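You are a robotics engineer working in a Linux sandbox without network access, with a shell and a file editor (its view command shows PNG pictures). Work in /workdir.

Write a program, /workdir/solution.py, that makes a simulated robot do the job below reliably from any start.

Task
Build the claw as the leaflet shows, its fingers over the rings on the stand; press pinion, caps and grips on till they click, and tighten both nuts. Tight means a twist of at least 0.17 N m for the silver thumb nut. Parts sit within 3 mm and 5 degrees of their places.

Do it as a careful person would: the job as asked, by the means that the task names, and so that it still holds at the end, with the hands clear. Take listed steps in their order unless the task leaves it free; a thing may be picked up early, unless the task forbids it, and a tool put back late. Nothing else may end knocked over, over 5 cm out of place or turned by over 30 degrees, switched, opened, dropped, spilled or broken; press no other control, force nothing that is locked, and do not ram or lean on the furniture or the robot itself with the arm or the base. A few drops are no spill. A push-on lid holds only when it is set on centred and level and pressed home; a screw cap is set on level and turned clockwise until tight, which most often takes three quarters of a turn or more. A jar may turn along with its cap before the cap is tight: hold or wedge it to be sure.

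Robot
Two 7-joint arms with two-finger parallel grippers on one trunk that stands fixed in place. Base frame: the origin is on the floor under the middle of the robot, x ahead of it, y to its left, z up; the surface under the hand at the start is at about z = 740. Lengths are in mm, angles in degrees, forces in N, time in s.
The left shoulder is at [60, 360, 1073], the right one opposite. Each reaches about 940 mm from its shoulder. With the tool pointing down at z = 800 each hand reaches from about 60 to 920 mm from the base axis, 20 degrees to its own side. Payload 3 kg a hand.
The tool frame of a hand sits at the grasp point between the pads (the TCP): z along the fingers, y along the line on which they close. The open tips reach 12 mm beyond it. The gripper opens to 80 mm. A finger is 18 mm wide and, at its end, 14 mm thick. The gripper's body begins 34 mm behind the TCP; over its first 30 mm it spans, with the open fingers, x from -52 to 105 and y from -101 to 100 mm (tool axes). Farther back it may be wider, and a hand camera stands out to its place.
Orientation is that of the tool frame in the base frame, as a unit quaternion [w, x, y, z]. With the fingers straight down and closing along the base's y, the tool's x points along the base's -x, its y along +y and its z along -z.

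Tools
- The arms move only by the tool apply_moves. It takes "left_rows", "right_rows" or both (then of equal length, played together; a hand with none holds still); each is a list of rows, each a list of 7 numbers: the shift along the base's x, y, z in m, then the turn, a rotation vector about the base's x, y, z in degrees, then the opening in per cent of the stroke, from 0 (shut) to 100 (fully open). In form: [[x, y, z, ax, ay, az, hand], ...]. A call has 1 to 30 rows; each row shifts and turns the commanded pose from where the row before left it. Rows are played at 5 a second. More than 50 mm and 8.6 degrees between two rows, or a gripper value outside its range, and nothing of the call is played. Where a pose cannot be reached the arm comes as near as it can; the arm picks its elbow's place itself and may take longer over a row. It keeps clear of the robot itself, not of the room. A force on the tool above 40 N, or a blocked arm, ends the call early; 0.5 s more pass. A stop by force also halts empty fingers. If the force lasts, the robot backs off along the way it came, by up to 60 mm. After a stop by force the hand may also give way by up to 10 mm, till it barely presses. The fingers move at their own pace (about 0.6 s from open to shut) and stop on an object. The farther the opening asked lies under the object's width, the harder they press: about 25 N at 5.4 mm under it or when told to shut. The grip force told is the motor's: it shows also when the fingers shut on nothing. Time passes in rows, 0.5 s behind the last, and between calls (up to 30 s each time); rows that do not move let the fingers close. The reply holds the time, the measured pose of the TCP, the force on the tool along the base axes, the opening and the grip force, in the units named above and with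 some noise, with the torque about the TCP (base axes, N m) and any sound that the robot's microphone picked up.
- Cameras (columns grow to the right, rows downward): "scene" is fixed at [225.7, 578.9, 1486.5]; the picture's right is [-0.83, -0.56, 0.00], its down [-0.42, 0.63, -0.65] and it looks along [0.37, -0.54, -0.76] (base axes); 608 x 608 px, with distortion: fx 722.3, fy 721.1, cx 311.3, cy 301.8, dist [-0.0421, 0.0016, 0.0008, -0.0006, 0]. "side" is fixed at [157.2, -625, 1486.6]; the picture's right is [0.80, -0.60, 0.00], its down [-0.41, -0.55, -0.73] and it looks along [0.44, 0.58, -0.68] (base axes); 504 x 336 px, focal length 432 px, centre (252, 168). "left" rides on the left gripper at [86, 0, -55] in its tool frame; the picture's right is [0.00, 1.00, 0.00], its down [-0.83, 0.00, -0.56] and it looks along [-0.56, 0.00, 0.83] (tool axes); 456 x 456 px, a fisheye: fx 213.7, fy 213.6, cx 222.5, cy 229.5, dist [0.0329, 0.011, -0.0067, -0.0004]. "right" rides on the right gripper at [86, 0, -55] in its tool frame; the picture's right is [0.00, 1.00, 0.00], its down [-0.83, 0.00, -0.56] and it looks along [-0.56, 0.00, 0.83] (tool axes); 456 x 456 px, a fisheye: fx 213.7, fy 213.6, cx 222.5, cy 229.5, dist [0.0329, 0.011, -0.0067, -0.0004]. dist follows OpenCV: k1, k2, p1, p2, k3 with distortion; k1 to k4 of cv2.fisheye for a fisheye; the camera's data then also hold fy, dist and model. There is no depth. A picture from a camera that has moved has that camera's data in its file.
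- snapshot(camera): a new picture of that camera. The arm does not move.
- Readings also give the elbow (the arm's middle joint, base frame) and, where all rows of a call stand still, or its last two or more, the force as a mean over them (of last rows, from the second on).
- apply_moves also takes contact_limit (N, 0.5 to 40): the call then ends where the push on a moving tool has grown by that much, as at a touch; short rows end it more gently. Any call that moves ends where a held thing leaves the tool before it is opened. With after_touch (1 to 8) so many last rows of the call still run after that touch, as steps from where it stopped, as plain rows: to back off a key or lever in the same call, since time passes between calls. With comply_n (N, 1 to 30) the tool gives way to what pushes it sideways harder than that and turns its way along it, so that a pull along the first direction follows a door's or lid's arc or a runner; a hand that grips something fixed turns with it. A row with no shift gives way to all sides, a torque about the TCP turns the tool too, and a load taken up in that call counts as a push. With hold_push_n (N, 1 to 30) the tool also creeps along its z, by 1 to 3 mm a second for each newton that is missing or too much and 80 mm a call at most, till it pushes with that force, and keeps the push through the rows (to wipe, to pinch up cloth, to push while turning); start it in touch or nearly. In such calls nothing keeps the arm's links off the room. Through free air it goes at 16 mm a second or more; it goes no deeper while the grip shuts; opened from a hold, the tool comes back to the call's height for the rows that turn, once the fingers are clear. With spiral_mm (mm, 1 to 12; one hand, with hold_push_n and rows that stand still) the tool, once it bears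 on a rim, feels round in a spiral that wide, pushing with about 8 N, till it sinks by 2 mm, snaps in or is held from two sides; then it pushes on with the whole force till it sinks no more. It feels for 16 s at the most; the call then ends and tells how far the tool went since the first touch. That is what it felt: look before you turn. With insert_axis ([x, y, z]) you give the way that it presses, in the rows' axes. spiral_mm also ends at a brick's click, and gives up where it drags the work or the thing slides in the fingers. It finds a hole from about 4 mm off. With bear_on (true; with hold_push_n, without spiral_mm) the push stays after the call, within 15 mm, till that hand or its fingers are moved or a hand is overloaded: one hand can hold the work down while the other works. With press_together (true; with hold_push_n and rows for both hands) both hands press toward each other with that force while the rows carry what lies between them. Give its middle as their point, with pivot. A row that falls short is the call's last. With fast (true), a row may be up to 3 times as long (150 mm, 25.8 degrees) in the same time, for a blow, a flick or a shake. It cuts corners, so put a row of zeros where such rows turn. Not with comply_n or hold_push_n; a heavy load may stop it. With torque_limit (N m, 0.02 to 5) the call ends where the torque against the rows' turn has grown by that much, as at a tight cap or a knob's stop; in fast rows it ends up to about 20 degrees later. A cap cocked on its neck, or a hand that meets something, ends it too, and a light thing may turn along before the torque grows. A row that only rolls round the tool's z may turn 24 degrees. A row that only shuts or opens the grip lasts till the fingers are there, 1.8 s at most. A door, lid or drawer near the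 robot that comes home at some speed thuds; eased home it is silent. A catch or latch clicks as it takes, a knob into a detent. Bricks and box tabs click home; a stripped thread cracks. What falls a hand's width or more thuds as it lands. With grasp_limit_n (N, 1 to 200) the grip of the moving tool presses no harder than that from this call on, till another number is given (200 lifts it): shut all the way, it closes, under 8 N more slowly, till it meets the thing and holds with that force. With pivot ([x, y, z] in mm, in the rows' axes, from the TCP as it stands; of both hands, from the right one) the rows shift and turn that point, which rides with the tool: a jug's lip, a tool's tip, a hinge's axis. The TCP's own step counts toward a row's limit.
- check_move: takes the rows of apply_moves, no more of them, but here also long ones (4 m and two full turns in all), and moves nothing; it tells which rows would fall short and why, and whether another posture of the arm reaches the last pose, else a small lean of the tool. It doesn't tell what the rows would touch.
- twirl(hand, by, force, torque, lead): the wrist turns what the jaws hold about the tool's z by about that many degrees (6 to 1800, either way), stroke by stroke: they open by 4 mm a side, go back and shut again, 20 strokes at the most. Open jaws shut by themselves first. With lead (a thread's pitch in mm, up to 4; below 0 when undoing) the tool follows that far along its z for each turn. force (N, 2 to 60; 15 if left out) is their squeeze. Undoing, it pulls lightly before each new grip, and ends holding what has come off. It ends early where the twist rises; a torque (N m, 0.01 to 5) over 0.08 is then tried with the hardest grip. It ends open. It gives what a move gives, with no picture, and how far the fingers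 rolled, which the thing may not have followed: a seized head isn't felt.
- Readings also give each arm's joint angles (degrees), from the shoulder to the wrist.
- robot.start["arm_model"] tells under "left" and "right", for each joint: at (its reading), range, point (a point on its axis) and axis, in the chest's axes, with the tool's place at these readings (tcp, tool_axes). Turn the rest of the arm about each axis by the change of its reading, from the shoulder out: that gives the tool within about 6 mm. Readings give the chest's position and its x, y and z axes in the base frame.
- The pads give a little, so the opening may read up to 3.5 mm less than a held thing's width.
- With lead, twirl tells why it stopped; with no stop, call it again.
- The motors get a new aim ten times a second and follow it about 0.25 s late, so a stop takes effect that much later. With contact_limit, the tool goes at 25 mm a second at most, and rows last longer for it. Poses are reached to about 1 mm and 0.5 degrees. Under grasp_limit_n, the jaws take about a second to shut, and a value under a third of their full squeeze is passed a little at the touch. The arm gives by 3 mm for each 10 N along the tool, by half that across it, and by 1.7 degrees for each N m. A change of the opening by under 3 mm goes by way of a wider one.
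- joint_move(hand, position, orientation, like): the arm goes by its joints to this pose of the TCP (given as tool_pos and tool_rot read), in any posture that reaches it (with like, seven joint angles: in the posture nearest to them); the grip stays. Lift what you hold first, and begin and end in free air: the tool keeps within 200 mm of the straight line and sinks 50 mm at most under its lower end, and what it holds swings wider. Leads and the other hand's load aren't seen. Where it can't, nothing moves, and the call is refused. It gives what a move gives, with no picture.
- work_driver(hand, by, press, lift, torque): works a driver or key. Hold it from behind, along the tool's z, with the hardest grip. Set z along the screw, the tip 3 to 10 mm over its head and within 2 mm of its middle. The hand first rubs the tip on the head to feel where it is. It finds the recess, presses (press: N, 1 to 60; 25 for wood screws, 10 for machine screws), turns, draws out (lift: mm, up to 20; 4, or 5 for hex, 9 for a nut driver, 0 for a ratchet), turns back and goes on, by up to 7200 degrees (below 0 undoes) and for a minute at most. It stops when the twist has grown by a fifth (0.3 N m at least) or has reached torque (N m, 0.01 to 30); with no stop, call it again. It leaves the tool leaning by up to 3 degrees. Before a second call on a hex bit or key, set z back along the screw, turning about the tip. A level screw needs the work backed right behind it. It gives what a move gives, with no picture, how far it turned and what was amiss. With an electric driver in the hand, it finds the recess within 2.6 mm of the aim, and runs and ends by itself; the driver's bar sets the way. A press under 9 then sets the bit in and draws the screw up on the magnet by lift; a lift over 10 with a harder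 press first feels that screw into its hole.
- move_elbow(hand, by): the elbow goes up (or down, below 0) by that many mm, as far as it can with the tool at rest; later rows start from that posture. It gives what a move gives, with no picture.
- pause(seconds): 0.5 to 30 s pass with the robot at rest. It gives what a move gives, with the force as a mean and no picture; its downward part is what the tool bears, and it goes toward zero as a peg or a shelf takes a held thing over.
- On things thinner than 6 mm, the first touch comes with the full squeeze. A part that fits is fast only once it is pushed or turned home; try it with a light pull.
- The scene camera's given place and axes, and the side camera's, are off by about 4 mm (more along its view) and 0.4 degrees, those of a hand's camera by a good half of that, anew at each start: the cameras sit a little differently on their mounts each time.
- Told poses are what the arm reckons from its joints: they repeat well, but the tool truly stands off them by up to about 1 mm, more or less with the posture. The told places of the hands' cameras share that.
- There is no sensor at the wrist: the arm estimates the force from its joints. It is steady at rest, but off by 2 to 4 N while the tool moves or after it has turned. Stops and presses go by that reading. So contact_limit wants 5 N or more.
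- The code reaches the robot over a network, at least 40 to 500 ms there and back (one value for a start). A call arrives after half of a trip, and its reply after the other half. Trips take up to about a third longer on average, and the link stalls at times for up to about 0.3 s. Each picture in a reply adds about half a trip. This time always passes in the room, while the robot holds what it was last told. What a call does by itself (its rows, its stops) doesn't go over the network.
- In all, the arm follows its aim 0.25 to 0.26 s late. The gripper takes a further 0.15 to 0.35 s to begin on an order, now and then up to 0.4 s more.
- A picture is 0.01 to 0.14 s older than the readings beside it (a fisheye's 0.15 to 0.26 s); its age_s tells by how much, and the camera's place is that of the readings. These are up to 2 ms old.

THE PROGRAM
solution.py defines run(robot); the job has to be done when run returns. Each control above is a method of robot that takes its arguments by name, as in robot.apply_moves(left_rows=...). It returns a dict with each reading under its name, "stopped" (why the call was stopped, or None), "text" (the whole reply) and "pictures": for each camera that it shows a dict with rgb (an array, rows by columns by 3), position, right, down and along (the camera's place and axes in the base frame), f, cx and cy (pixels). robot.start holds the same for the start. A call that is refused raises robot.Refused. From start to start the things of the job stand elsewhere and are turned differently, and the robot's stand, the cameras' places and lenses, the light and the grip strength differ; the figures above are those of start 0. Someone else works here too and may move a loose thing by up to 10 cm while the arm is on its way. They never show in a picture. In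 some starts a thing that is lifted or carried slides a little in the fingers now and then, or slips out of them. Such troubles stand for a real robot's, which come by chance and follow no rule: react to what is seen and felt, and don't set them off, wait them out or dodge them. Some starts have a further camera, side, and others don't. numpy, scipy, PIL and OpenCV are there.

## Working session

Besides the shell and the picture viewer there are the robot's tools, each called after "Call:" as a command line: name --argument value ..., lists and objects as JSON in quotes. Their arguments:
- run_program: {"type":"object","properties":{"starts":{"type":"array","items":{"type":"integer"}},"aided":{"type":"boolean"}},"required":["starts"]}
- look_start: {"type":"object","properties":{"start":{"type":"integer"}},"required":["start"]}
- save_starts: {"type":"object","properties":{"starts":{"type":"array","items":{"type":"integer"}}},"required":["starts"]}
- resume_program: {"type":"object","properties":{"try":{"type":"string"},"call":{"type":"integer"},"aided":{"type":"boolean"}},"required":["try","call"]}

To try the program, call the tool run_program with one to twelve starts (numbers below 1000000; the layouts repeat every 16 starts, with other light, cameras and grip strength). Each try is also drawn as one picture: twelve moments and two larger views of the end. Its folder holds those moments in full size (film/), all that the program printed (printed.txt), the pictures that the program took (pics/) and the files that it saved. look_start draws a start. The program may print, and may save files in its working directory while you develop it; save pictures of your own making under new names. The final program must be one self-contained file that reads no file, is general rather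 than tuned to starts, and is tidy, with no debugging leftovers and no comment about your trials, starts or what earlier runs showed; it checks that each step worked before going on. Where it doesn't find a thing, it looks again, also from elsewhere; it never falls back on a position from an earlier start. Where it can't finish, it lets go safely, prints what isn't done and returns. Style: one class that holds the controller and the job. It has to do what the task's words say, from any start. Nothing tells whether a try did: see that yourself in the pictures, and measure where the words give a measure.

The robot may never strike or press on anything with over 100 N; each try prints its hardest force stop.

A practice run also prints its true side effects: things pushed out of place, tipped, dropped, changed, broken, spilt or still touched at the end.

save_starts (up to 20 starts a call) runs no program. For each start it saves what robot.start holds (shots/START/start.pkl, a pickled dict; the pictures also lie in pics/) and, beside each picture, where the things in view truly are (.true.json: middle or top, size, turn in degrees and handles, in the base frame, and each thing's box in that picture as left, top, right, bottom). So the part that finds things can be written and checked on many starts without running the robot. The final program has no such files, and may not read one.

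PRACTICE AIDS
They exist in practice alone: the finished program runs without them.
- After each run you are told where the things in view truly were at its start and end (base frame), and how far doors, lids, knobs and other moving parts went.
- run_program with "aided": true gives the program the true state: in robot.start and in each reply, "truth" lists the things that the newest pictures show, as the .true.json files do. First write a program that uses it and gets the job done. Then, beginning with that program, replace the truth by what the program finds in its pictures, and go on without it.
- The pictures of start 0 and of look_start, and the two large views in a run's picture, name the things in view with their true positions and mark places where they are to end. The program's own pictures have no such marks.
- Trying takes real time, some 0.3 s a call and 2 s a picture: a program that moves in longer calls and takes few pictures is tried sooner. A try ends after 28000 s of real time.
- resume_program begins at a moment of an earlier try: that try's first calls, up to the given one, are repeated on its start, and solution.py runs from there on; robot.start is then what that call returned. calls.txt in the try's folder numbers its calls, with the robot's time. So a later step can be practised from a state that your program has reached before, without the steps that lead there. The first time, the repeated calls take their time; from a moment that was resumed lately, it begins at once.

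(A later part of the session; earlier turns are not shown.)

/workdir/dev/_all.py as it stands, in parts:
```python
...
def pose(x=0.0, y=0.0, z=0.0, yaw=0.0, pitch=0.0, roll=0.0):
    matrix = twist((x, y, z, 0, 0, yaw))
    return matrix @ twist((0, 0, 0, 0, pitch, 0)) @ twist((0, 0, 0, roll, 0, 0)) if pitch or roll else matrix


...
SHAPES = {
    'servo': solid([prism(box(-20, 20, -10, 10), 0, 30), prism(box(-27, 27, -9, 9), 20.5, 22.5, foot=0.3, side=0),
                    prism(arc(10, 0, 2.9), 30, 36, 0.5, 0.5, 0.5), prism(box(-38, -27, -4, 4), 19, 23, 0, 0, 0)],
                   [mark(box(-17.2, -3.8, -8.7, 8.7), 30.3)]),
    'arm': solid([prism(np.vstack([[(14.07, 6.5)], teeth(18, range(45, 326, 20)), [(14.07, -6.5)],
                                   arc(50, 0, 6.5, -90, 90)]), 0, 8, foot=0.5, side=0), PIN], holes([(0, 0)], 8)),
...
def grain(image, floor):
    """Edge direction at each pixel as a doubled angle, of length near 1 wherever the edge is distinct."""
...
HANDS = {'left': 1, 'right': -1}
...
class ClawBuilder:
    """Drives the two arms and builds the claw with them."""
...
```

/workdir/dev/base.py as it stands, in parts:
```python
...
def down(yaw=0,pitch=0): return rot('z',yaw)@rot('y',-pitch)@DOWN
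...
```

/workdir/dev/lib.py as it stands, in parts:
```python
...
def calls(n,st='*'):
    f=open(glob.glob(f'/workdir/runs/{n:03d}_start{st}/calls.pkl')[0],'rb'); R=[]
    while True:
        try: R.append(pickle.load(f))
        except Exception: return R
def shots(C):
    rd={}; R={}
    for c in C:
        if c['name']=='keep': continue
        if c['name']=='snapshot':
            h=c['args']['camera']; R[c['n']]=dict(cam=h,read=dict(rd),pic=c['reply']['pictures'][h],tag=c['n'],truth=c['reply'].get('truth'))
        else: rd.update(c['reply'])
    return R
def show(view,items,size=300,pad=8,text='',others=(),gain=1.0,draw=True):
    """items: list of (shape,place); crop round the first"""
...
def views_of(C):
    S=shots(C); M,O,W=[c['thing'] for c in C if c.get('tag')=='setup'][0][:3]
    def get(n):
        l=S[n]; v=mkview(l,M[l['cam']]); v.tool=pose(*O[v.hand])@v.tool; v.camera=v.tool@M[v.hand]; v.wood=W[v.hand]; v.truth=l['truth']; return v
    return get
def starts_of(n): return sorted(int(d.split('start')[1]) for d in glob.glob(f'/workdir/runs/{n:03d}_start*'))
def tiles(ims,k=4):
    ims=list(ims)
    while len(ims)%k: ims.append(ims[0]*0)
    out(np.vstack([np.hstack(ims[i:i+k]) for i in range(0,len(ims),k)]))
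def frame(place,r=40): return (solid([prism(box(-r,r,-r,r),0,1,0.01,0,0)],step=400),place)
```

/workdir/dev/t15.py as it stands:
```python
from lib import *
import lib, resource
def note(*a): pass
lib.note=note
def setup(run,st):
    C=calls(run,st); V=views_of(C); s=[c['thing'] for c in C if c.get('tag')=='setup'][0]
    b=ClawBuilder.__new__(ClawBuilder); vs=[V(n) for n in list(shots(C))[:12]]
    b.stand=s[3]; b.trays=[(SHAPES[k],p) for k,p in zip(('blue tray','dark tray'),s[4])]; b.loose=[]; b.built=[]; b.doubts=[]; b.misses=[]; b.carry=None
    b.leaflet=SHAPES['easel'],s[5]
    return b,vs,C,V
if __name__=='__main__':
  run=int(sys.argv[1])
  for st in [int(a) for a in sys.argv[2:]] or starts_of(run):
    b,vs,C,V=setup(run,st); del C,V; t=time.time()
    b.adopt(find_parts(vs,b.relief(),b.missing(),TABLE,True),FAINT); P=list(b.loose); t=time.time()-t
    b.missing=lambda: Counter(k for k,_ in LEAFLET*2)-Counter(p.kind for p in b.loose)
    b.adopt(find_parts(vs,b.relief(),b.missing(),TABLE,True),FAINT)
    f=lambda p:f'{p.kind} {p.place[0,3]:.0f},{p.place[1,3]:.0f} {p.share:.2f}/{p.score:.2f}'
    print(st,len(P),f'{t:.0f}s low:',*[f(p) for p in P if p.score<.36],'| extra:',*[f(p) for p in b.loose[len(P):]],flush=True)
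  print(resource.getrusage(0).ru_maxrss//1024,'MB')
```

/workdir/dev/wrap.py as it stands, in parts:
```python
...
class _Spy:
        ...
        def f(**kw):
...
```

Call:
run_program --starts '[32,33,50,52,54,57,42,44,62,63]' --aided true

```text
start 32: the program ran to its end; ended at 1587 s after 645 calls; force stops 0; side effects: none; picture: runs/016_start32/film.png
truly, at the start (base frame, mm): claw body middle [698.0, -59.0, 775.0], turned -91.0 degrees; blue servo middle [656.0, -244.0, 762.0], turned -143.0 degrees; geared arm middle [513.0, 133.0, 752.0], turned -103.0 degrees; straight link middle [845.0, 188.0, 752.0], turned -171.0 degrees; left claw finger middle [703.0, 211.0, 755.0], turned -169.0 degrees; short brass spacer middle [464.0, -282.0, 745.0], turned -92.0 degrees; geared arm middle [612.0, 162.0, 756.0], turned -90.0 degrees; straight link middle [477.0, 28.0, 752.0], turned -78.0 degrees; right claw finger middle [575.0, 326.0, 751.0], turned -99.0 degrees; short brass spacer middle [506.0, -322.0, 745.0], turned -94.0 degrees; claw cover middle [722.0, -334.0, 754.0], turned -90.0 degrees; red pinion middle [751.0, -189.0, 752.0], turned 159.0 degrees; push-on cap middle [651.0, -440.0, 746.0], turned 2.0 degrees; push-on cap middle [398.0, -269.0, 746.0], turned 110.0 degrees; rubber grip middle [753.0, 95.0, 753.0], turned 88.0 degrees; silver thumb nut middle [636.0, -377.0, 750.0], turned -107.0 degrees
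truly, at the end (base frame, mm): claw body middle [698.0, -59.0, 775.0], turned -91.0 degrees; blue servo middle [613.0, -90.0, 776.0], turned -91.0 degrees; geared arm middle [668.0, -88.0, 800.0], turned -126.0 degrees; straight link middle [711.0, -84.0, 800.0], turned -126.0 degrees; left claw finger middle [745.0, -27.0, 807.0], turned -91.0 degrees; geared arm middle [669.0, -30.0, 800.0], turned -56.0 degrees; straight link middle [712.0, -34.0, 800.0], turned -57.0 degrees; right claw finger middle [734.0, 41.0, 784.0], turned -21.0 degrees; short brass spacer middle [689.0, 63.0, 750.0], turned 116.0 degrees; claw cover middle [722.0, -334.0, 754.0], turned -90.0 degrees; red pinion middle [629.0, -90.0, 796.0], turned -92.0 degrees; push-on cap middle [651.0, -440.0, 746.0], turned 2.0 degrees; push-on cap middle [398.0, -269.0, 746.0], turned 110.0 degrees; rubber grip middle [753.0, 95.0, 753.0], turned 88.0 degrees; silver thumb nut middle [636.0, -377.0, 750.0], turned -107.0 degrees; push-on cap middle [497.0, -194.0, 746.0], turned -25.0 degrees
Stopped because the jaws find no good hold on the spacer. Not done: spacer, cover, nut, nut, left finger, right finger, cap, cap, cap, cap, grip, grip, fingers over the rings.
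Stopped because the right finger lies otherwise than it seemed. Not done: right finger, cap, cap, cap, cap, grip, grip, fingers over the rings.
The claw is built.

start 33: the program ran to its end; ended at 1446 s after 514 calls; force stops 0; side effects: none; picture: runs/016_start33/film.png
truly, at the start (base frame, mm): claw body middle [688.0, -3.0, 775.0], turned -86.0 degrees; blue servo middle [729.0, -366.0, 758.0], turned 168.0 degrees; geared arm middle [494.0, 200.0, 752.0], turned -145.0 degrees; straight link middle [496.0, 359.0, 752.0], turned -4.0 degrees; left claw finger middle [750.0, 298.0, 755.0], turned -73.0 degrees; short brass spacer middle [634.0, -348.0, 745.0], turned -138.0 degrees; geared arm middle [644.0, 213.0, 756.0], turned 60.0 degrees; straight link middle [506.0, 105.0, 752.0], turned 55.0 degrees; right claw finger middle [764.0, 185.0, 755.0], turned 138.0 degrees; short brass spacer middle [567.0, -164.0, 749.0], turned 80.0 degrees; claw cover middle [722.0, -284.0, 754.0], turned -90.0 degrees; red pinion middle [509.0, -85.0, 748.0], turned -35.0 degrees; push-on cap middle [527.0, -33.0, 746.0], turned -59.0 degrees; push-on cap middle [486.0, -227.0, 746.0], turned -31.0 degrees; rubber grip middle [629.0, -260.0, 753.0], turned -102.0 degrees; silver thumb nut middle [769.0, -223.0, 750.0], turned 47.0 degrees
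truly, at the end (base frame, mm): claw body middle [685.0, -1.0, 775.0], turned -86.0 degrees; blue servo middle [602.0, -39.0, 776.0], turned -86.0 degrees; geared arm middle [657.0, -31.0, 800.0], turned -120.0 degrees; straight link middle [700.0, -24.0, 800.0], turned -120.0 degrees; left claw finger middle [570.0, 75.0, 747.0], turned 20.0 degrees; geared arm middle [653.0, 26.0, 800.0], turned -51.0 degrees; straight link middle [696.0, 26.0, 800.0], turned -51.0 degrees; right claw finger middle [733.0, -30.0, 807.0], turned -86.0 degrees; claw cover middle [651.0, -3.0, 800.0], turned 95.0 degrees; red pinion middle [618.0, -38.0, 796.0], turned 165.0 degrees; push-on cap middle [527.0, -33.0, 746.0], turned -59.0 degrees; push-on cap middle [486.0, -227.0, 746.0], turned -31.0 degrees; rubber grip middle [627.0, -260.0, 753.0], turned -103.0 degrees; silver thumb nut middle [606.0, -6.0, 814.0], turned 98.0 degrees; push-on cap middle [475.0, -45.0, 746.0], turned 75.0 degrees; push-on cap middle [656.0, -457.0, 746.0], turned 4.0 degrees
Stopped because the left finger lies otherwise than it seemed. Not done: left finger, right finger, cap, cap, cap, cap, grip, grip, fingers over the rings.
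The claw is built.

start 50: the program ran to its end; ended at 1751 s after 691 calls; force stops 0; side effects: claw cap3 is still touched; picture: runs/016_start50/film.png
truly, at the start (base frame, mm): claw body middle [673.0, 40.0, 775.0], turned -90.0 degrees; blue servo middle [891.0, -218.0, 758.0], turned -101.0 degrees; geared arm middle [612.0, 328.0, 756.0], turned -90.0 degrees; straight link middle [496.0, 203.0, 752.0], turned -103.0 degrees; left claw finger middle [736.0, 304.0, 755.0], turned -49.0 degrees; short brass spacer middle [602.0, -315.0, 745.0], turned 88.0 degrees; geared arm middle [496.0, 109.0, 752.0], turned 140.0 degrees; straight link middle [730.0, 445.0, 752.0], turned -129.0 degrees; right claw finger middle [725.0, 193.0, 755.0], turned 87.0 degrees; short brass spacer middle [749.0, -312.0, 745.0], turned 24.0 degrees; claw cover middle [722.0, -234.0, 754.0], turned -90.0 degrees; red pinion middle [600.0, -108.0, 752.0], turned 4.0 degrees; push-on cap middle [709.0, -84.0, 750.0], turned -114.0 degrees; push-on cap middle [486.0, -144.0, 746.0], turned -180.0 degrees; rubber grip middle [544.0, -321.0, 749.0], turned -13.0 degrees; silver thumb nut middle [629.0, -266.0, 750.0], turned 42.0 degrees
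truly, at the end (base frame, mm): claw body middle [635.0, 43.0, 775.0], turned -90.0 degrees; blue servo middle [550.0, 11.0, 776.0], turned -90.0 degrees; geared arm middle [605.0, 15.0, 800.0], turned -124.0 degrees; straight link middle [648.0, 68.0, 800.0], turned -57.0 degrees; left claw finger middle [681.0, 76.0, 807.0], turned -90.0 degrees; short brass spacer middle [564.0, -27.0, 759.0], turned 172.0 degrees; geared arm middle [605.0, 72.0, 800.0], turned -56.0 degrees; straight link middle [648.0, 18.0, 800.0], turned -125.0 degrees; right claw finger middle [680.0, 10.0, 807.0], turned -90.0 degrees; short brass spacer middle [645.0, 44.0, 793.0], turned -36.0 degrees; claw cover middle [722.0, -234.0, 754.0], turned -90.0 degrees; red pinion middle [565.0, 11.0, 796.0], turned 128.0 degrees; push-on cap middle [669.0, 82.0, 810.0], turned -114.0 degrees; push-on cap middle [486.0, -144.0, 746.0], turned -180.0 degrees; rubber grip middle [544.0, -321.0, 749.0], turned -13.0 degrees; silver thumb nut middle [629.0, -266.0, 750.0], turned 42.0 degrees
Stopped because the spacer is not where it was seen. Not done: spacer, cover, nut, nut, left finger, right finger, cap, cap, cap, cap, grip, grip, fingers over the rings.
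time limit

start 52: the program ran to its end; ended at 1750 s after 641 calls; force stops 0; side effects: none; picture: runs/016_start52/film.png
truly, at the start (base frame, mm): claw body middle [673.0, -66.0, 775.0], turned -89.0 degrees; blue servo middle [585.0, -472.0, 758.0], turned -55.0 degrees; geared arm middle [609.0, 362.0, 752.0], turned 70.0 degrees; straight link middle [509.0, 194.0, 752.0], turned 114.0 degrees; left claw finger middle [731.0, 202.0, 755.0], turned -90.0 degrees; short brass spacer middle [790.0, -256.0, 749.0], turned 149.0 degrees; geared arm middle [426.0, 210.0, 752.0], turned 155.0 degrees; straight link middle [753.0, 258.0, 756.0], turned 97.0 degrees; right claw finger middle [650.0, 119.0, 755.0], turned 81.0 degrees; claw cover middle [722.0, -334.0, 754.0], turned -90.0 degrees; red pinion middle [681.0, -417.0, 748.0], turned -168.0 degrees; push-on cap middle [509.0, -290.0, 746.0], turned -96.0 degrees; rubber grip middle [516.0, -46.0, 749.0], turned 32.0 degrees; silver thumb nut middle [628.0, -204.0, 750.0], turned 7.0 degrees; push-on cap middle [456.0, -91.0, 746.0], turned -52.0 degrees; push-on cap middle [727.0, -233.0, 750.0], turned -72.0 degrees
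truly, at the end (base frame, mm): claw body middle [675.0, -63.0, 775.0], turned -90.0 degrees; blue servo middle [590.0, -95.0, 776.0], turned -90.0 degrees; geared arm middle [646.0, -91.0, 800.0], turned -123.0 degrees; straight link middle [688.0, -37.0, 800.0], turned -53.0 degrees; left claw finger middle [719.0, -28.0, 807.0], turned -90.0 degrees; geared arm middle [644.0, -34.0, 800.0], turned -53.0 degrees; straight link middle [689.0, -87.0, 800.0], turned -124.0 degrees; right claw finger middle [406.0, 2.0, 751.0], turned -80.0 degrees; claw cover middle [641.0, -63.0, 800.0], turned 91.0 degrees; red pinion middle [606.0, -95.0, 796.0], turned -18.0 degrees; push-on cap middle [509.0, -290.0, 746.0], turned -96.0 degrees; push-on cap middle [892.0, -292.0, 746.0], turned 62.0 degrees; rubber grip middle [514.0, -47.0, 749.0], turned 34.0 degrees; silver thumb nut middle [596.0, -63.0, 814.0], turned 40.0 degrees; push-on cap middle [456.0, -91.0, 746.0], turned -52.0 degrees; push-on cap middle [727.0, -233.0, 750.0], turned -72.0 degrees
Stopped because the jaws find no good hold on the left finger. Not done: left finger, right finger, cap, cap, cap, cap, grip, grip, fingers over the rings.
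time limit

start 54: the program ran to its end; ended at 1750 s after 627 calls; force stops 0; side effects: none; picture: runs/016_start54/film.png
truly, at the start (base frame, mm): claw body middle [700.0, 36.0, 775.0], turned -88.0 degrees; blue servo middle [775.0, -142.0, 762.0], turned 13.0 degrees; geared arm middle [611.0, 431.0, 752.0], turned -123.0 degrees; straight link middle [722.0, 307.0, 756.0], turned -68.0 degrees; left claw finger middle [815.0, 359.0, 751.0], turned -159.0 degrees; short brass spacer middle [789.0, 137.0, 745.0], turned -45.0 degrees; geared arm middle [612.0, 262.0, 756.0], turned -90.0 degrees; straight link middle [520.0, 225.0, 752.0], turned 134.0 degrees; right claw finger middle [731.0, 223.0, 755.0], turned -90.0 degrees; short brass spacer middle [571.0, -316.0, 745.0], turned -64.0 degrees; claw cover middle [722.0, -234.0, 754.0], turned -90.0 degrees; red pinion middle [509.0, 66.0, 748.0], turned 73.0 degrees; push-on cap middle [461.0, -315.0, 746.0], turned 33.0 degrees; push-on cap middle [498.0, 18.0, 746.0], turned 108.0 degrees; rubber grip middle [589.0, -173.0, 753.0], turned -4.0 degrees; silver thumb nut middle [584.0, -88.0, 750.0], turned 73.0 degrees
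truly, at the end (base frame, mm): claw body middle [701.0, 36.0, 775.0], turned -88.0 degrees; blue servo middle [617.0, 1.0, 776.0], turned -88.0 degrees; geared arm middle [672.0, 7.0, 800.0], turned -122.0 degrees; straight link middle [719.0, 221.0, 764.0], turned -63.0 degrees; left claw finger middle [815.0, 359.0, 751.0], turned -159.0 degrees; geared arm middle [670.0, 64.0, 800.0], turned -54.0 degrees; straight link middle [714.0, 62.0, 800.0], turned -53.0 degrees; right claw finger middle [731.0, 223.0, 755.0], turned -90.0 degrees; claw cover middle [667.0, 35.0, 800.0], turned 92.0 degrees; red pinion middle [632.0, 2.0, 796.0], turned -17.0 degrees; push-on cap middle [461.0, -315.0, 746.0], turned 33.0 degrees; push-on cap middle [498.0, 18.0, 746.0], turned 108.0 degrees; rubber grip middle [589.0, -173.0, 753.0], turned -4.0 degrees; silver thumb nut middle [457.0, -19.0, 752.0], turned -164.0 degrees; push-on cap middle [498.0, -115.0, 746.0], turned -79.0 degrees; push-on cap middle [606.0, -213.0, 750.0], turned -23.0 degrees
Stopped because the link is not where it was seen. Not done: link, spacer, spacer, cover, nut, nut, left finger, right finger, cap, cap, cap, cap, grip, grip, fingers over the rings.
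time limit

start 57: the program crashed; ended at 895 s after 374 calls; force stops 0; side effects: claw arm1 is still touched; picture: runs/016_start57/film.png
truly, at the start (base frame, mm): claw body middle [723.0, -10.0, 775.0], turned -90.0 degrees; blue servo middle [658.0, -146.0, 762.0], turned 133.0 degrees; geared arm middle [531.0, 120.0, 752.0], turned 11.0 degrees; straight link middle [584.0, 356.0, 752.0], turned -38.0 degrees; left claw finger middle [810.0, 178.0, 755.0], turned 67.0 degrees; short brass spacer middle [741.0, -367.0, 745.0], turned 172.0 degrees; geared arm middle [662.0, 174.0, 756.0], turned 98.0 degrees; straight link middle [507.0, 18.0, 752.0], turned 114.0 degrees; right claw finger middle [831.0, 359.0, 751.0], turned -116.0 degrees; short brass spacer middle [870.0, -80.0, 745.0], turned 4.0 degrees; claw cover middle [772.0, -284.0, 754.0], turned -90.0 degrees; red pinion middle [653.0, -367.0, 748.0], turned 131.0 degrees; push-on cap middle [550.0, -90.0, 746.0], turned -77.0 degrees; push-on cap middle [584.0, -380.0, 746.0], turned -11.0 degrees; rubber grip middle [475.0, -206.0, 749.0], turned -64.0 degrees; silver thumb nut middle [503.0, -103.0, 746.0], turned 129.0 degrees
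truly, at the end (base frame, mm): claw body middle [723.0, -10.0, 775.0], turned -90.0 degrees; blue servo middle [636.0, -100.0, 755.0], turned 80.0 degrees; geared arm middle [531.0, 120.0, 752.0], turned 11.0 degrees; straight link middle [584.0, 356.0, 752.0], turned -38.0 degrees; left claw finger middle [810.0, 178.0, 755.0], turned 67.0 degrees; geared arm middle [693.0, 19.0, 830.0], turned -55.0 degrees; straight link middle [507.0, 18.0, 752.0], turned 114.0 degrees; right claw finger middle [831.0, 359.0, 751.0], turned -116.0 degrees; short brass spacer middle [870.0, -80.0, 745.0], turned 4.0 degrees; claw cover middle [772.0, -284.0, 754.0], turned -90.0 degrees; red pinion middle [653.0, -367.0, 748.0], turned 131.0 degrees; push-on cap middle [550.0, -90.0, 746.0], turned -77.0 degrees; push-on cap middle [584.0, -380.0, 746.0], turned -11.0 degrees; rubber grip middle [475.0, -206.0, 749.0], turned -64.0 degrees; silver thumb nut middle [503.0, -103.0, 746.0], turned 129.0 degrees; push-on cap middle [726.0, -175.0, 750.0], turned -74.0 degrees
Stopped because the servo is not where it was seen. Not done: servo, arm, arm, pinion, link, link, spacer, spacer, cover, nut, nut, left finger, right finger, cap, cap, cap, cap, grip, grip, fingers over the rings.
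Traceback (most recent call last):
  File "solution.py", line 1931, in run
    try: _run(_Spy(robot))
         ~~~~^^^^^^^^^^^^^
  File "solution.py", line 1890, in run
    b.build()
    ~~~~~~~^^
  File "solution.py", line 1843, in build
    self.advance()
    ~~~~~~~~~~~~^^
  File "solution.py", line 1829, in advance
    self.add(*LEAFLET[len(self.built)])
    ~~~~~~~~^^^^^^^^^^^^^^^^^^^^^^^^^^^
  File "solution.py", line 1685, in add
    self.insert(release)
    ~~~~~~~~~~~^^^^^^^^^
  File "solution.py", line 1881, in insert
    super().insert(seat)
    ~~~~~~~~~~~~~~^^^^^^
  File "solution.py", line 1648, in insert
    place, held = self.sight(seat)
                  ~~~~~~~~~~^^^^^^
  File "solution.py", line 1637, in sight
    place = self.stand @ self.aim(kind, seat) @ pose(yaw=carry.turn)
                         ~~~~~~~~^^^^^^^^^^^^
  File "solution.py", line 1614, in aim
    if kind == 'arm' and self.built[-1].kind == 'arm':
                         ~~~~~~~~~~^^^^
IndexError: list index out of range

start 42: the program crashed; ended at 867 s after 359 calls; force stops 0; side effects: claw arm1 is still touched; picture: runs/016_start42/film.png
truly, at the start (base frame, mm): claw body middle [794.0, 34.0, 775.0], turned -90.0 degrees; blue servo middle [934.0, -275.0, 758.0], turned -76.0 degrees; geared arm middle [662.0, 420.0, 752.0], turned 24.0 degrees; straight link middle [604.0, 53.0, 752.0], turned -116.0 degrees; left claw finger middle [844.0, 244.0, 755.0], turned 84.0 degrees; short brass spacer middle [679.0, -332.0, 745.0], turned -170.0 degrees; geared arm middle [712.0, 262.0, 756.0], turned -90.0 degrees; straight link middle [700.0, 320.0, 756.0], turned 95.0 degrees; right claw finger middle [546.0, 238.0, 751.0], turned -25.0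 degrees; short brass spacer middle [540.0, -214.0, 745.0], turned 80.0 degrees; claw cover middle [822.0, -234.0, 754.0], turned -90.0 degrees; red pinion middle [888.0, 168.0, 752.0], turned -113.0 degrees; push-on cap middle [794.0, 136.0, 746.0], turned -52.0 degrees; push-on cap middle [775.0, -139.0, 750.0], turned -124.0 degrees; rubber grip middle [788.0, 188.0, 753.0], turned 134.0 degrees; silver thumb nut middle [747.0, -322.0, 746.0], turned -108.0 degrees
truly, at the end (base frame, mm): claw body middle [756.0, 34.0, 775.0], turned -90.0 degrees; blue servo middle [650.0, -63.0, 756.0], turned 90.0 degrees; geared arm middle [662.0, 420.0, 752.0], turned 24.0 degrees; straight link middle [468.0, 20.0, 752.0], turned -60.0 degrees; left claw finger middle [844.0, 244.0, 755.0], turned 84.0 degrees; geared arm middle [725.0, 63.0, 830.0], turned -55.0 degrees; straight link middle [700.0, 320.0, 756.0], turned 95.0 degrees; right claw finger middle [546.0, 238.0, 751.0], turned -25.0 degrees; short brass spacer middle [540.0, -214.0, 745.0], turned 80.0 degrees; claw cover middle [822.0, -234.0, 754.0], turned -90.0 degrees; red pinion middle [888.0, 168.0, 752.0], turned -113.0 degrees; push-on cap middle [794.0, 136.0, 746.0], turned -52.0 degrees; push-on cap middle [775.0, -139.0, 750.0], turned -124.0 degrees; rubber grip middle [788.0, 188.0, 753.0], turned 134.0 degrees; silver thumb nut middle [747.0, -322.0, 746.0], turned -108.0 degrees; push-on cap middle [832.0, -313.0, 746.0], turned -44.0 degrees
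Stopped because the servo lies otherwise than it seemed. Not done: servo, arm, arm, pinion, link, link, spacer, spacer, cover, nut, nut, left finger, right finger, cap, cap, cap, cap, grip, grip, fingers over the rings.
Traceback (most recent call last):
  File "solution.py", line 1931, in run
    try: _run(_Spy(robot))
         ~~~~^^^^^^^^^^^^^
  File "solution.py", line 1890, in run
    b.build()
    ~~~~~~~^^
  File "solution.py", line 1843, in build
    self.advance()
    ~~~~~~~~~~~~^^
  File "solution.py", line 1829, in advance
    self.add(*LEAFLET[len(self.built)])
    ~~~~~~~~^^^^^^^^^^^^^^^^^^^^^^^^^^^
  File "solution.py", line 1685, in add
    self.insert(release)
    ~~~~~~~~~~~^^^^^^^^^
  File "solution.py", line 1881, in insert
    super().insert(seat)
    ~~~~~~~~~~~~~~^^^^^^
  File "solution.py", line 1648, in insert
    place, held = self.sight(seat)
                  ~~~~~~~~~~^^^^^^
  File "solution.py", line 1637, in sight
    place = self.stand @ self.aim(kind, seat) @ pose(yaw=carry.turn)
                         ~~~~~~~~^^^^^^^^^^^^
  File "solution.py", line 1614, in aim
    if kind == 'arm' and self.built[-1].kind == 'arm':
                         ~~~~~~~~~~^^^^
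IndexError: list index out of range

start 44: the program crashed; ended at 1039 s after 409 calls; force stops 0; side effects: claw nut1 is still touched; picture: runs/016_start44/film.png
truly, at the start (base frame, mm): claw body middle [722.0, -6.0, 775.0], turned -92.0 degrees; blue servo middle [470.0, -75.0, 758.0], turned -75.0 degrees; geared arm middle [643.0, 229.0, 756.0], turned 44.0 degrees; straight link middle [752.0, 250.0, 756.0], turned 103.0 degrees; left claw finger middle [680.0, 371.0, 751.0], turned 52.0 degrees; short brass spacer middle [773.0, 129.0, 749.0], turned -76.0 degrees; geared arm middle [513.0, 167.0, 752.0], turned 105.0 degrees; straight link middle [672.0, 163.0, 756.0], turned -93.0 degrees; right claw finger middle [781.0, 173.0, 755.0], turned -90.0 degrees; short brass spacer middle [830.0, -232.0, 749.0], turned 158.0 degrees; claw cover middle [772.0, -284.0, 754.0], turned -90.0 degrees; red pinion middle [666.0, -370.0, 748.0], turned 42.0 degrees; push-on cap middle [622.0, -253.0, 750.0], turned -27.0 degrees; push-on cap middle [655.0, -300.0, 750.0], turned 26.0 degrees; rubber grip middle [841.0, -156.0, 753.0], turned -20.0 degrees; silver thumb nut middle [499.0, -210.0, 746.0], turned -11.0 degrees
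truly, at the end (base frame, mm): claw body middle [723.0, -5.0, 775.0], turned -93.0 degrees; blue servo middle [637.0, -33.0, 776.0], turned -93.0 degrees; geared arm middle [695.0, 25.0, 800.0], turned -59.0 degrees; straight link middle [736.0, -30.0, 800.0], turned -127.0 degrees; left claw finger middle [771.0, 25.0, 807.0], turned -94.0 degrees; geared arm middle [692.0, -32.0, 800.0], turned -127.0 degrees; straight link middle [738.0, 19.0, 800.0], turned -60.0 degrees; right claw finger middle [767.0, -39.0, 807.0], turned -92.0 degrees; claw cover middle [689.0, -3.0, 800.0], turned 87.0 degrees; red pinion middle [653.0, -33.0, 796.0], turned -164.0 degrees; push-on cap middle [622.0, -253.0, 750.0], turned -27.0 degrees; push-on cap middle [655.0, -300.0, 750.0], turned 26.0 degrees; silver thumb nut middle [499.0, -210.0, 746.0], turned -11.0 degrees; push-on cap middle [795.0, 77.0, 746.0], turned -96.0 degrees; push-on cap middle [585.0, -266.0, 746.0], turned -132.0 degrees; rubber grip middle [545.0, -245.0, 749.0], turned 4.0 degrees
Stopped because the cover lies otherwise than it seemed. Not done: cover, nut, nut, left finger, right finger, cap, cap, cap, cap, grip, grip, fingers over the rings.
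solution.py:791: RuntimeWarning: invalid value encountered in sqrt
  gate = (cv2.blur(colour, (11, 11)) * cv2.blur(np.abs(grains), (int(radius) + 8,) * 2) ** 0.5 * allowed).ravel()
Traceback (most recent call last):
  File "solution.py", line 1931, in run
    try: _run(_Spy(robot))
         ~~~~^^^^^^^^^^^^^
  File "solution.py", line 1890, in run
    b.build()
    ~~~~~~~^^
  File "solution.py", line 1843, in build
    self.advance()
    ~~~~~~~~~~~~^^
  File "solution.py", line 1829, in advance
    self.add(*LEAFLET[len(self.built)])
    ~~~~~~~~^^^^^^^^^^^^^^^^^^^^^^^^^^^
  File "solution.py", line 1676, in add
    self.draw_near()
    ~~~~~~~~~~~~~~^^
  File "solution.py", line 1588, in draw_near
    self.put_down()
    ~~~~~~~~~~~~~^^
  File "solution.py", line 1566, in put_down
    seat = next(seat for kind, seat in LEAFLET[len(self.built):] if kind == part.kind)
StopIteration

start 62: the program ran to its end; ended at 1760 s after 767 calls; force stops 1, the hardest at 40 N; side effects: none; picture: runs/016_start62/film.png
truly, at the start (base frame, mm): claw body middle [673.0, 90.0, 775.0], turned -90.0 degrees; blue servo middle [454.0, -1.0, 758.0], turned -9.0 degrees; geared arm middle [481.0, 308.0, 752.0], turned 111.0 degrees; straight link middle [755.0, 475.0, 752.0], turned 174.0 degrees; left claw finger middle [617.0, 263.0, 755.0], turned -6.0 degrees; geared arm middle [523.0, 406.0, 752.0], turned 30.0 degrees; straight link middle [729.0, 189.0, 752.0], turned 96.0 degrees; right claw finger middle [731.0, 273.0, 755.0], turned -90.0 degrees; short brass spacer middle [588.0, -50.0, 749.0], turned -127.0 degrees; claw cover middle [722.0, -184.0, 754.0], turned -90.0 degrees; red pinion middle [624.0, -319.0, 748.0], turned -151.0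 degrees; push-on cap middle [527.0, 211.0, 746.0], turned 25.0 degrees; push-on cap middle [478.0, 112.0, 746.0], turned -24.0 degrees; rubber grip middle [712.0, -112.0, 753.0], turned -137.0 degrees; silver thumb nut middle [583.0, -153.0, 750.0], turned 8.0 degrees; push-on cap middle [520.0, 86.0, 746.0], turned 20.0 degrees
truly, at the end (base frame, mm): claw body middle [635.0, 93.0, 775.0], turned -90.0 degrees; blue servo middle [549.0, 61.0, 776.0], turned -90.0 degrees; geared arm middle [605.0, 122.0, 800.0], turned -55.0 degrees; straight link middle [648.0, 67.0, 800.0], turned -126.0 degrees; left claw finger middle [680.0, 126.0, 807.0], turned -90.0 degrees; short brass spacer middle [555.0, 93.0, 793.0], turned -129.0 degrees; geared arm middle [605.0, 64.0, 800.0], turned -125.0 degrees; straight link middle [648.0, 118.0, 800.0], turned -55.0 degrees; right claw finger middle [680.0, 58.0, 807.0], turned -91.0 degrees; short brass spacer middle [645.0, 93.0, 793.0], turned -94.0 degrees; claw cover middle [625.0, -54.0, 756.0], turned 27.0 degrees; red pinion middle [565.0, 60.0, 796.0], turned -48.0 degrees; push-on cap middle [669.0, 132.0, 810.0], turned 17.0 degrees; push-on cap middle [668.0, 53.0, 810.0], turned -53.0 degrees; rubber grip middle [712.0, -112.0, 753.0], turned -137.0 degrees; silver thumb nut middle [583.0, -153.0, 750.0], turned 8.0 degrees
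Stopped because the cover lies otherwise than it seemed. Not done: cover, nut, nut, left finger, right finger, cap, cap, cap, cap, grip, grip, fingers over the rings.
Stopped because the cap lies otherwise than it seemed. Not done: cap, cap, cap, cap, grip, grip, fingers over the rings.
time limit

start 63: the program ran to its end; ended at 1500 s after 601 calls; force stops 0; side effects: none; picture: runs/016_start63/film.png
truly, at the start (base frame, mm): claw body middle [679.0, 55.0, 775.0], turned -87.0 degrees; blue servo middle [387.0, -164.0, 758.0], turned 168.0 degrees; geared arm middle [785.0, 407.0, 752.0], turned 53.0 degrees; straight link middle [406.0, 254.0, 752.0], turned 83.0 degrees; left claw finger middle [731.0, 302.0, 755.0], turned -90.0 degrees; short brass spacer middle [645.0, -300.0, 745.0], turned -126.0 degrees; geared arm middle [485.0, 75.0, 752.0], turned -1.0 degrees; straight link middle [715.0, 174.0, 756.0], turned -108.0 degrees; right claw finger middle [731.0, 223.0, 755.0], turned -90.0 degrees; short brass spacer middle [615.0, -370.0, 745.0], turned -54.0 degrees; claw cover middle [722.0, -234.0, 754.0], turned -90.0 degrees; red pinion middle [714.0, -114.0, 752.0], turned -46.0 degrees; push-on cap middle [612.0, -321.0, 746.0], turned -47.0 degrees; push-on cap middle [474.0, -54.0, 746.0], turned -164.0 degrees; rubber grip middle [715.0, -169.0, 753.0], turned 68.0 degrees; silver thumb nut middle [586.0, -210.0, 750.0], turned -61.0 degrees
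truly, at the end (base frame, mm): claw body middle [640.0, 58.0, 775.0], turned -87.0 degrees; blue servo middle [557.0, 21.0, 776.0], turned -87.0 degrees; geared arm middle [612.0, 28.0, 800.0], turned -121.0 degrees; straight link middle [655.0, 34.0, 800.0], turned -121.0 degrees; left claw finger middle [369.0, -119.0, 759.0], turned -82.0 degrees; geared arm middle [610.0, 85.0, 800.0], turned -53.0 degrees; straight link middle [653.0, 83.0, 800.0], turned -53.0 degrees; right claw finger middle [386.0, -107.0, 751.0], turned -86.0 degrees; claw cover middle [607.0, 56.0, 800.0], turned 93.0 degrees; red pinion middle [573.0, 22.0, 796.0], turned 93.0 degrees; push-on cap middle [612.0, -321.0, 746.0], turned -47.0 degrees; push-on cap middle [474.0, -54.0, 746.0], turned -164.0 degrees; rubber grip middle [715.0, -169.0, 753.0], turned 68.0 degrees; silver thumb nut middle [651.0, 58.0, 814.0], turned -12.0 degrees; push-on cap middle [793.0, -87.0, 750.0], turned -70.0 degrees; push-on cap middle [686.0, -302.0, 746.0], turned -119.0 degrees
Stopped because the nut lies otherwise than it seemed. Not done: nut, left finger, right finger, cap, cap, cap, cap, grip, grip, fingers over the rings.
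Stopped because the left finger lies otherwise than it seemed. Not done: left finger, right finger, cap, cap, cap, cap, grip, grip, fingers over the rings.
Stopped because the right finger is not where it was seen. Not done: right finger, fingers over the rings.
The claw is built.
```

```bash
cd /workdir/dev && cat > dr.sh <<'E'
#!/bin/bash
r=$(printf %03d $1); shift
for s in ${@:-$(ls -d /workdir/runs/${r}_start* | sed 's/.*start//' | sort -n)}; do echo "== $s: $(grep -E "SETBACK|relocate|drawn|REFUSED|END|found|put down" /workdir/runs/${r}_start$s/log.txt | grep -v "SETBACK dropped" | sed -E 's/^\[([0-9]+) [0-9]+s\]/\1/; s/ SETBACK DROP/ \nDROP/; s/SETBACK (the )?/!/; s/ lies otherwise than it seemed/ other/; s/ is not where it was seen/ gone/; s/found [a-z ]*/F/; s/put down.*lean/put/; s/ above.*//; s/relocate/rel/; s/ False//; s/ True/T/; s/lean ([0-9]+)\.[0-9]*/L\1/; s/\.( |\])/\1/g; s/(rel|put) ([0-9]+)\.[0-9]*/\1 \2/' | tr -s ' ' | cut -c1-60 | tr '\n' ';' | sed 's/;DROP/\n   DROP/g')"; done
E
chmod +x dr.sh; ./dr.sh 16
```

```text
== 32: 63 
   DROP arm [26 36 75];72 F[643 32 751] 0.52 0.51 L26;72 rel inf;82 put 1;111 
   DROP arm [ 3 -4 74];139 F[628 38 755] 0.53 0.52 L31;139 rel inf;149 put 0;197 
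   DROP link [-82 70 75];206 F[472 42 745] 0.83 0.81 L0;242 
   DROP link [ 85 231 75];251 F[781 186 749] 0.72 0.71 L0;251 rel inf;260 put 0;306 
   DROP spacer [-35 -0 58];315 F[690 61 749] 0.34 0.34 L0;315 rel inf;381 F[767 512 746] 0.31 0.24 L90;381 !spacer gone;381 rel inf;410 F[1024 144 746] 0.51 0.4 L90;410 !spacer gone;410 rel inf;410 !jaws find no good hold on the spacer;410 rel inf;410 !jaws find no good hold on the spacer;412 !GIVEUP spacer;419 !left finger other;432 
   DROP left finger [ 67 178 74];441 F[715 150 748] 0.7 0.7 L0;474 
   DROP right finger [ 91 -37 75];511 F[737 59 763] 0.49 0.38 L147T;511 rel inf;576 F[736 34 781] 0.4 0.32 L125T;576 !right finger gone;576 rel inf;576 !jaws find no good hold on the right finger;576 rel inf;576 !jaws find no good hold on the right finger;634 F[730 13 792] 0.41 0.33 L147T;634 rel inf;638 !right finger other;640 !GIVEUP right finger;644 ENDT;
== 33: 78 
   DROP arm [-85 135 75];87 F[489 205 744] 0.68 0.67 L0;116 
   DROP pinion [-92 -54 75];125 F[545 -69 747] 0.5 0.48 L0;187 
   DROP spacer [-31 -91 74];196 F[ 566 -164 749] 0.8 0.77 L0;256 
   DROP nut [ 96 -206 74];265 F[ 766 -225 752] 0.79 0.76 L0;293 
   DROP nut [ 96 -334 75];302 F[ 775 -412 748] 0.66 0.63 L0;322 rel inf;332 put 0;347 
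   DROP left finger [51 41 74];356 F[565 82 754] 0.68 0.47 L93T;356 rel inf;420 F[599 94 749] 0.52 0.35 L90;420 !left finger gone;420 rel inf;423 !left finger other;424 rel inf;426 !left finger other;482 F[591 92 749] 0.54 0.38 L90;482 rel inf;485 !left finger other;487 !GIVEUP left finger;513 ENDT;
== 42: 46 put 0;53 drawn [-40.14 0.14 -0.44] 4.5;56 rel inf;68 put 0;80 
   DROP servo [-19 -32 75];145 F[656 -61 757] 0.42 0.28 L113;145 rel inf;208 F[852 -75 762] 0.34 0.27 L141T;208 !servo gone;208 rel inf;208 !jaws find no good hold on the servo;264 F[863 -74 758] 0.35 0.27 L149T;264 rel inf;264 !jaws find no good hold on the servo;320 F[665 -78 758] 0.27 0.22 L167;320 rel inf;325 !servo other;328 !GIVEUP servo;339 
   DROP arm [24 75 75];
== 44: 44 !servo gone;190 
   DROP cover [11 -0 53];200 F[689 -3 800] 0.83 0.66 L0T;200 rel inf;203 !cover other;203 rel inf;203 !jaws find no good hold on the cover;203 rel inf;203 !jaws find no good hold on the cover;229 F[689 -3 801] 0.81 0.64 L0T;229 rel inf;233 !cover other;234 !GIVEUP cover;269 
   DROP left finger [ 33 212 75];279 F[711 254 748] 0.85 0.84 L0;317 
   DROP right finger [ 90 -37 75];326 F[772 -31 800] 0.77 0.61 L2T;326 rel 4;329 !right finger other;329 rel 4;338 put 2;365 !right finger other;392 
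   DROP cap [79 40 60];401 F[794 77 746] 0.41 0.4 L0;401 rel inf;
== 50: 36 rel inf;47 put 0;179 
   DROP spacer [-33 -26 75];243 F[599 -26 758] 0.4 0.29 L0;312 F[792 72 746] 0.25 0.2 L90;312 !spacer gone;312 rel inf;322 put 0;334 put 0;341 drawn [-40.4 0.97 0.46] 4.2;344 !jaws find no good hold on the spacer;399 F[563 -28 758] 0.38 0.31 L0;466 F[725 21 801] 0.23 0.23 L0;466 !spacer gone;466 rel 1;531 F[823 163 734] 0.32 0.25 L58T;531 !spacer gone;534 !GIVEUP spacer;573 
   DROP right finger [141 147 75];582 F[723 192 748] 0.79 0.78 L0;646 
   DROP cap [ 79 -40 63];682 F[669 3 810] 0.44 0.43 L0;682 rel 0;
== 52: 122 rel inf;132 put 0;142 
   DROP link [-2 -2 75];151 F[ 726 -233 750] 0.59 0.59 L0;151 F[506 -18 752] 0.48 0.36 L161;151 rel inf;154 !link other;155 rel inf;164 put 112;177 F[437 -1 745] 0.66 0.65 L0;177 !link gone;292 
   DROP left finger [91 38 57];355 F[722 -28 807] 0.3 0.24 L77T;355 rel inf;359 !left finger other;415 F[766 -41 800] 0.24 0.19 L0;415 rel 3;481 F[723 -28 807] 0.25 0.2 L84T;481 !left finger gone;481 rel inf;484 !left finger other;540 F[710 -29 811] 0.22 0.16 L115;540 rel inf;540 !jaws find no good hold on the left finger;542 !GIVEUP left finger;559 
   DROP right finger [68 34 75];569 F[643 37 744] 0.77 0.75 L0;569 rel inf;578 put 0;626 F[407 1 744] 0.75 0.75 L0;626 !right finger gone;
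== 54: 44 
   DROP servo [ 90 -140 76];101 
   DROP arm [11 91 74];110 F[641 194 748] 0.65 0.64 L0;153 
   DROP link [ 78 115 74];162 F[719 221 757] 0.75 0.6 L1T;162 rel 5;164 !link other;183 rel inf;185 !link other;205 F[719 220 757] 0.61 0.48 L177;205 rel inf;209 !link other;209 rel inf;211 !link other;267 F[719 220 756] 0.64 0.51 L179;267 rel inf;270 !link other;271 rel inf;337 F[734 228 755] 0.4 0.27 L169;337 !link gone;339 !GIVEUP link;340 rel inf;350 put 0;411 
   DROP nut [-38 -9 75];421 F[518 -59 745] 0.63 0.5 L180;421 rel inf;431 put 107;502 F[588 -41 803] 0.38 0.27 L124T;502 !nut gone;520 rel inf;585 F[ 864 -144 748] 0.25 0.25 L0;585 !nut gone;585 rel inf;585 !jaws find no good hold on the nut;
== 57: 45 
   DROP servo [-19 -32 75];108 F[ 639 -109 758] 0.39 0.31 L167;108 rel inf;172 F[642 -99 756] 0.37 0.3 L130;172 !servo gone;172 rel inf;176 !servo other;233 F[ 637 -111 750] 0.34 0.27 L90;233 rel inf;236 !servo other;293 F[ 660 -113 758] 0.38 0.29 L167;293 rel inf;357 F[ 812 -326 754] 0.35 0.25 L90;357 !servo gone;360 !GIVEUP servo;
== 62: 64 F[473 258 744] 0.68 0.67 L0;64 !arm gone;73 
   DROP arm [-172 157 76];85 F[472 257 744] 0.69 0.68 L0;115 
   DROP arm [ 27 -36 75];124 F[634 78 801] 0.72 0.56 L14T;124 rel inf;133 put 4;171 rel inf;182 put 0;217 rel inf;226 put 0;233 drawn [-39.9 0.54 0.24] 4.0;245 put 0;255 
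   DROP spacer [-27 -55 75];264 F[ 533 -141 745] 0.75 0.67 L0;326 
   DROP cover [ 37 -60 75];335 F[625 -54 754] 0.7 0.7 L9;335 rel inf;338 !cover other;339 rel inf;343 !cover other;344 rel inf;347 !cover other;367 F[624 -54 756] 0.79 0.79 L9;367 rel inf;370 !cover other;372 !GIVEUP cover;384 
   DROP left finger [79 62 75];393 F[648 181 744] 0.59 0.58 L0;393 rel inf;402 put 0;448 
   DROP cap [79 40 59];511 F[668 134 815] 0.37 0.29 L50;557 !cap does not go onto its place;560 put 0;605 !cap has shifted in the jaws;608 put 0;627 !stopped in row 6 (left hand): the force on the tool pas;630 put 0;637 !cap other;639 !GIVEUP cap;683 !cap does not go onto its place;686 put 0;719 !cap other;729 
   DROP cap [-156 -34 75];
== 63: 36 F[793 -87 751] 0.5 0.5 L22;53 rel 23;63 put 0;118 rel inf;129 put 0;173 
   DROP spacer [ 1 -314 75];182 F[ 646 -281 749] 0.68 0.68 L0;227 
   DROP cover [ 35 -114 75];236 F[680 -79 751] 0.75 0.75 L3;264 
   DROP nut [-76 -53 75];274 F[543 -25 748] 0.75 0.74 L0;304 
   DROP nut [57 -0 59];313 F[836 -93 749] 0.61 0.49 L130T;313 rel inf;319 drawn [-40.52 -0.72 -0.39] 22.9;322 !jaws find no good hold on the nut;322 rel inf;322 !jaws find no good hold on the nut;348 F[652 58 816] 0.6 0.44 L2;348 rel 2;352 !nut other;352 rel 1;355 !nut other;356 !GIVEUP nut;395 
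   DROP left finger [102 79 75];404 F[715 217 756] 0.75 0.59 L1T;404 rel 9;406 !left finger other;407 rel inf;409 !left finger other;464 F[716 220 756] 0.51 0.39 L177;464 rel inf;467 !left finger other;468 rel inf;470 !left finger other;472 !GIVEUP left finger;473 rel inf;482 put 0;493 !jaws met something beside the right finger;504 !jaws met something beside the right finger;511 !right finger other;531 F[ 370 -117 754] 0.72 0.58 L177;531 rel inf;562 F[ 334 -115 744] 0.46 0.46 L0;562 !right finger gone;593 F[ 330 -117 754] 0.55 0.43 L172;593 !right finger gone;595 !GIVEUP right finger;600 ENDT;
```

```bash
cd /workdir/dev && cat > drops.py <<'E'
# extracts each drop of a run into /tmp/drop_RUN_ST_N.pkl: builder state, look_round views, truth
from t15 import *
import re,copy
def slim(v):
    v=copy.copy(v); v.lens={k:x for k,x in v.lens.items() if k!='rgb'}; v.rgb=v.rgb.astype(np.uint8); v.grain=None; return v
def fat(v):
    v.rgb=v.rgb.astype(np.float32); v.grain=grain(v.rgb,0.02); return v
def load(name):
    d=SimpleNamespace(**pickle.load(open(f'/workdir/dev/drops/{name}.pkl','rb')))
    b=ClawBuilder.__new__(ClawBuilder); s=d.setup
    b.trays=[(SHAPES[k],p) for k,p in zip(('blue tray','dark tray'),s[4])]; b.doubts=[]; b.misses=[]; b.carry=None; b.leaflet=SHAPES['easel'],s[5]
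    _,b.stand,b.built,b.loose,_=d.stock; b.drawn=False
    d.views=[fat(v) for v in d.views]; d.after=[fat(v) for v in d.after]
    return b,d
def names(): return sorted(f.split('/')[-1][:-4] for f in glob.glob('/workdir/dev/drops/*.pkl'))
if __name__=='__main__':
  os.makedirs('drops',exist_ok=True); run=int(sys.argv[1])
  for st in starts_of(run):
    C=calls(run,st); V=views_of(C); S=[n for n,l in shots(C).items() if l['cam'] in HANDS]
    for n,kind in re.findall(r'\[(\d+) \d+s\] SETBACK DROP ([a-z ]+) \[',open(f'/workdir/runs/{run:03d}_start{st}/log.txt').read()):
        n=int(n); K=[c for c in C if c['name']=='keep' and c['n']>n]
        stock=next((c for c in K if c['tag']=='stock'),None)
        if not stock: continue
        point=next(c['thing'] for c in K if c['tag']=='point')
        m=stock['n']; views=[slim(V(i)) for i in S if i<=m and i>n][-stock['thing'][0]:]; after=[slim(V(i)) for i in [i for i in S if i>m][:2]]
        pickle.dump(dict(kind=kind,setup=[c['thing'] for c in C if c.get('tag')=='setup'][0],stock=stock['thing'],point=point,views=views,after=after),open(f'drops/{run}_{st}_{n:03d}.pkl','wb'))
E
python drops.py 16; ls drops | wc -l; cat > t19.py <<'E'
from drops import *
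ims=[]
for name,at in [('32_306',(690,61,749)),('32_474',(734,41,784)),('33_347',(570,75,747)),('42_080',(650,-63,756)),('57_045',(636,-100,755)),('50_179',(564,-27,759)),('54_153',(719,221,757)),('62_326',(625,-54,754)),('62_448',(668,134,812)),('63_304',(690,57,812)),('63_395',(715,217,756)),('52_142',(506,-18,752))]:
    b,d=load('16_'+name)
    ims.append(show(d.views[2],[frame(pose(*at),50)],size=350,draw=False,text=name+' '+d.kind))
tiles(ims,4)
E
python t19.py
```

```text
42
```

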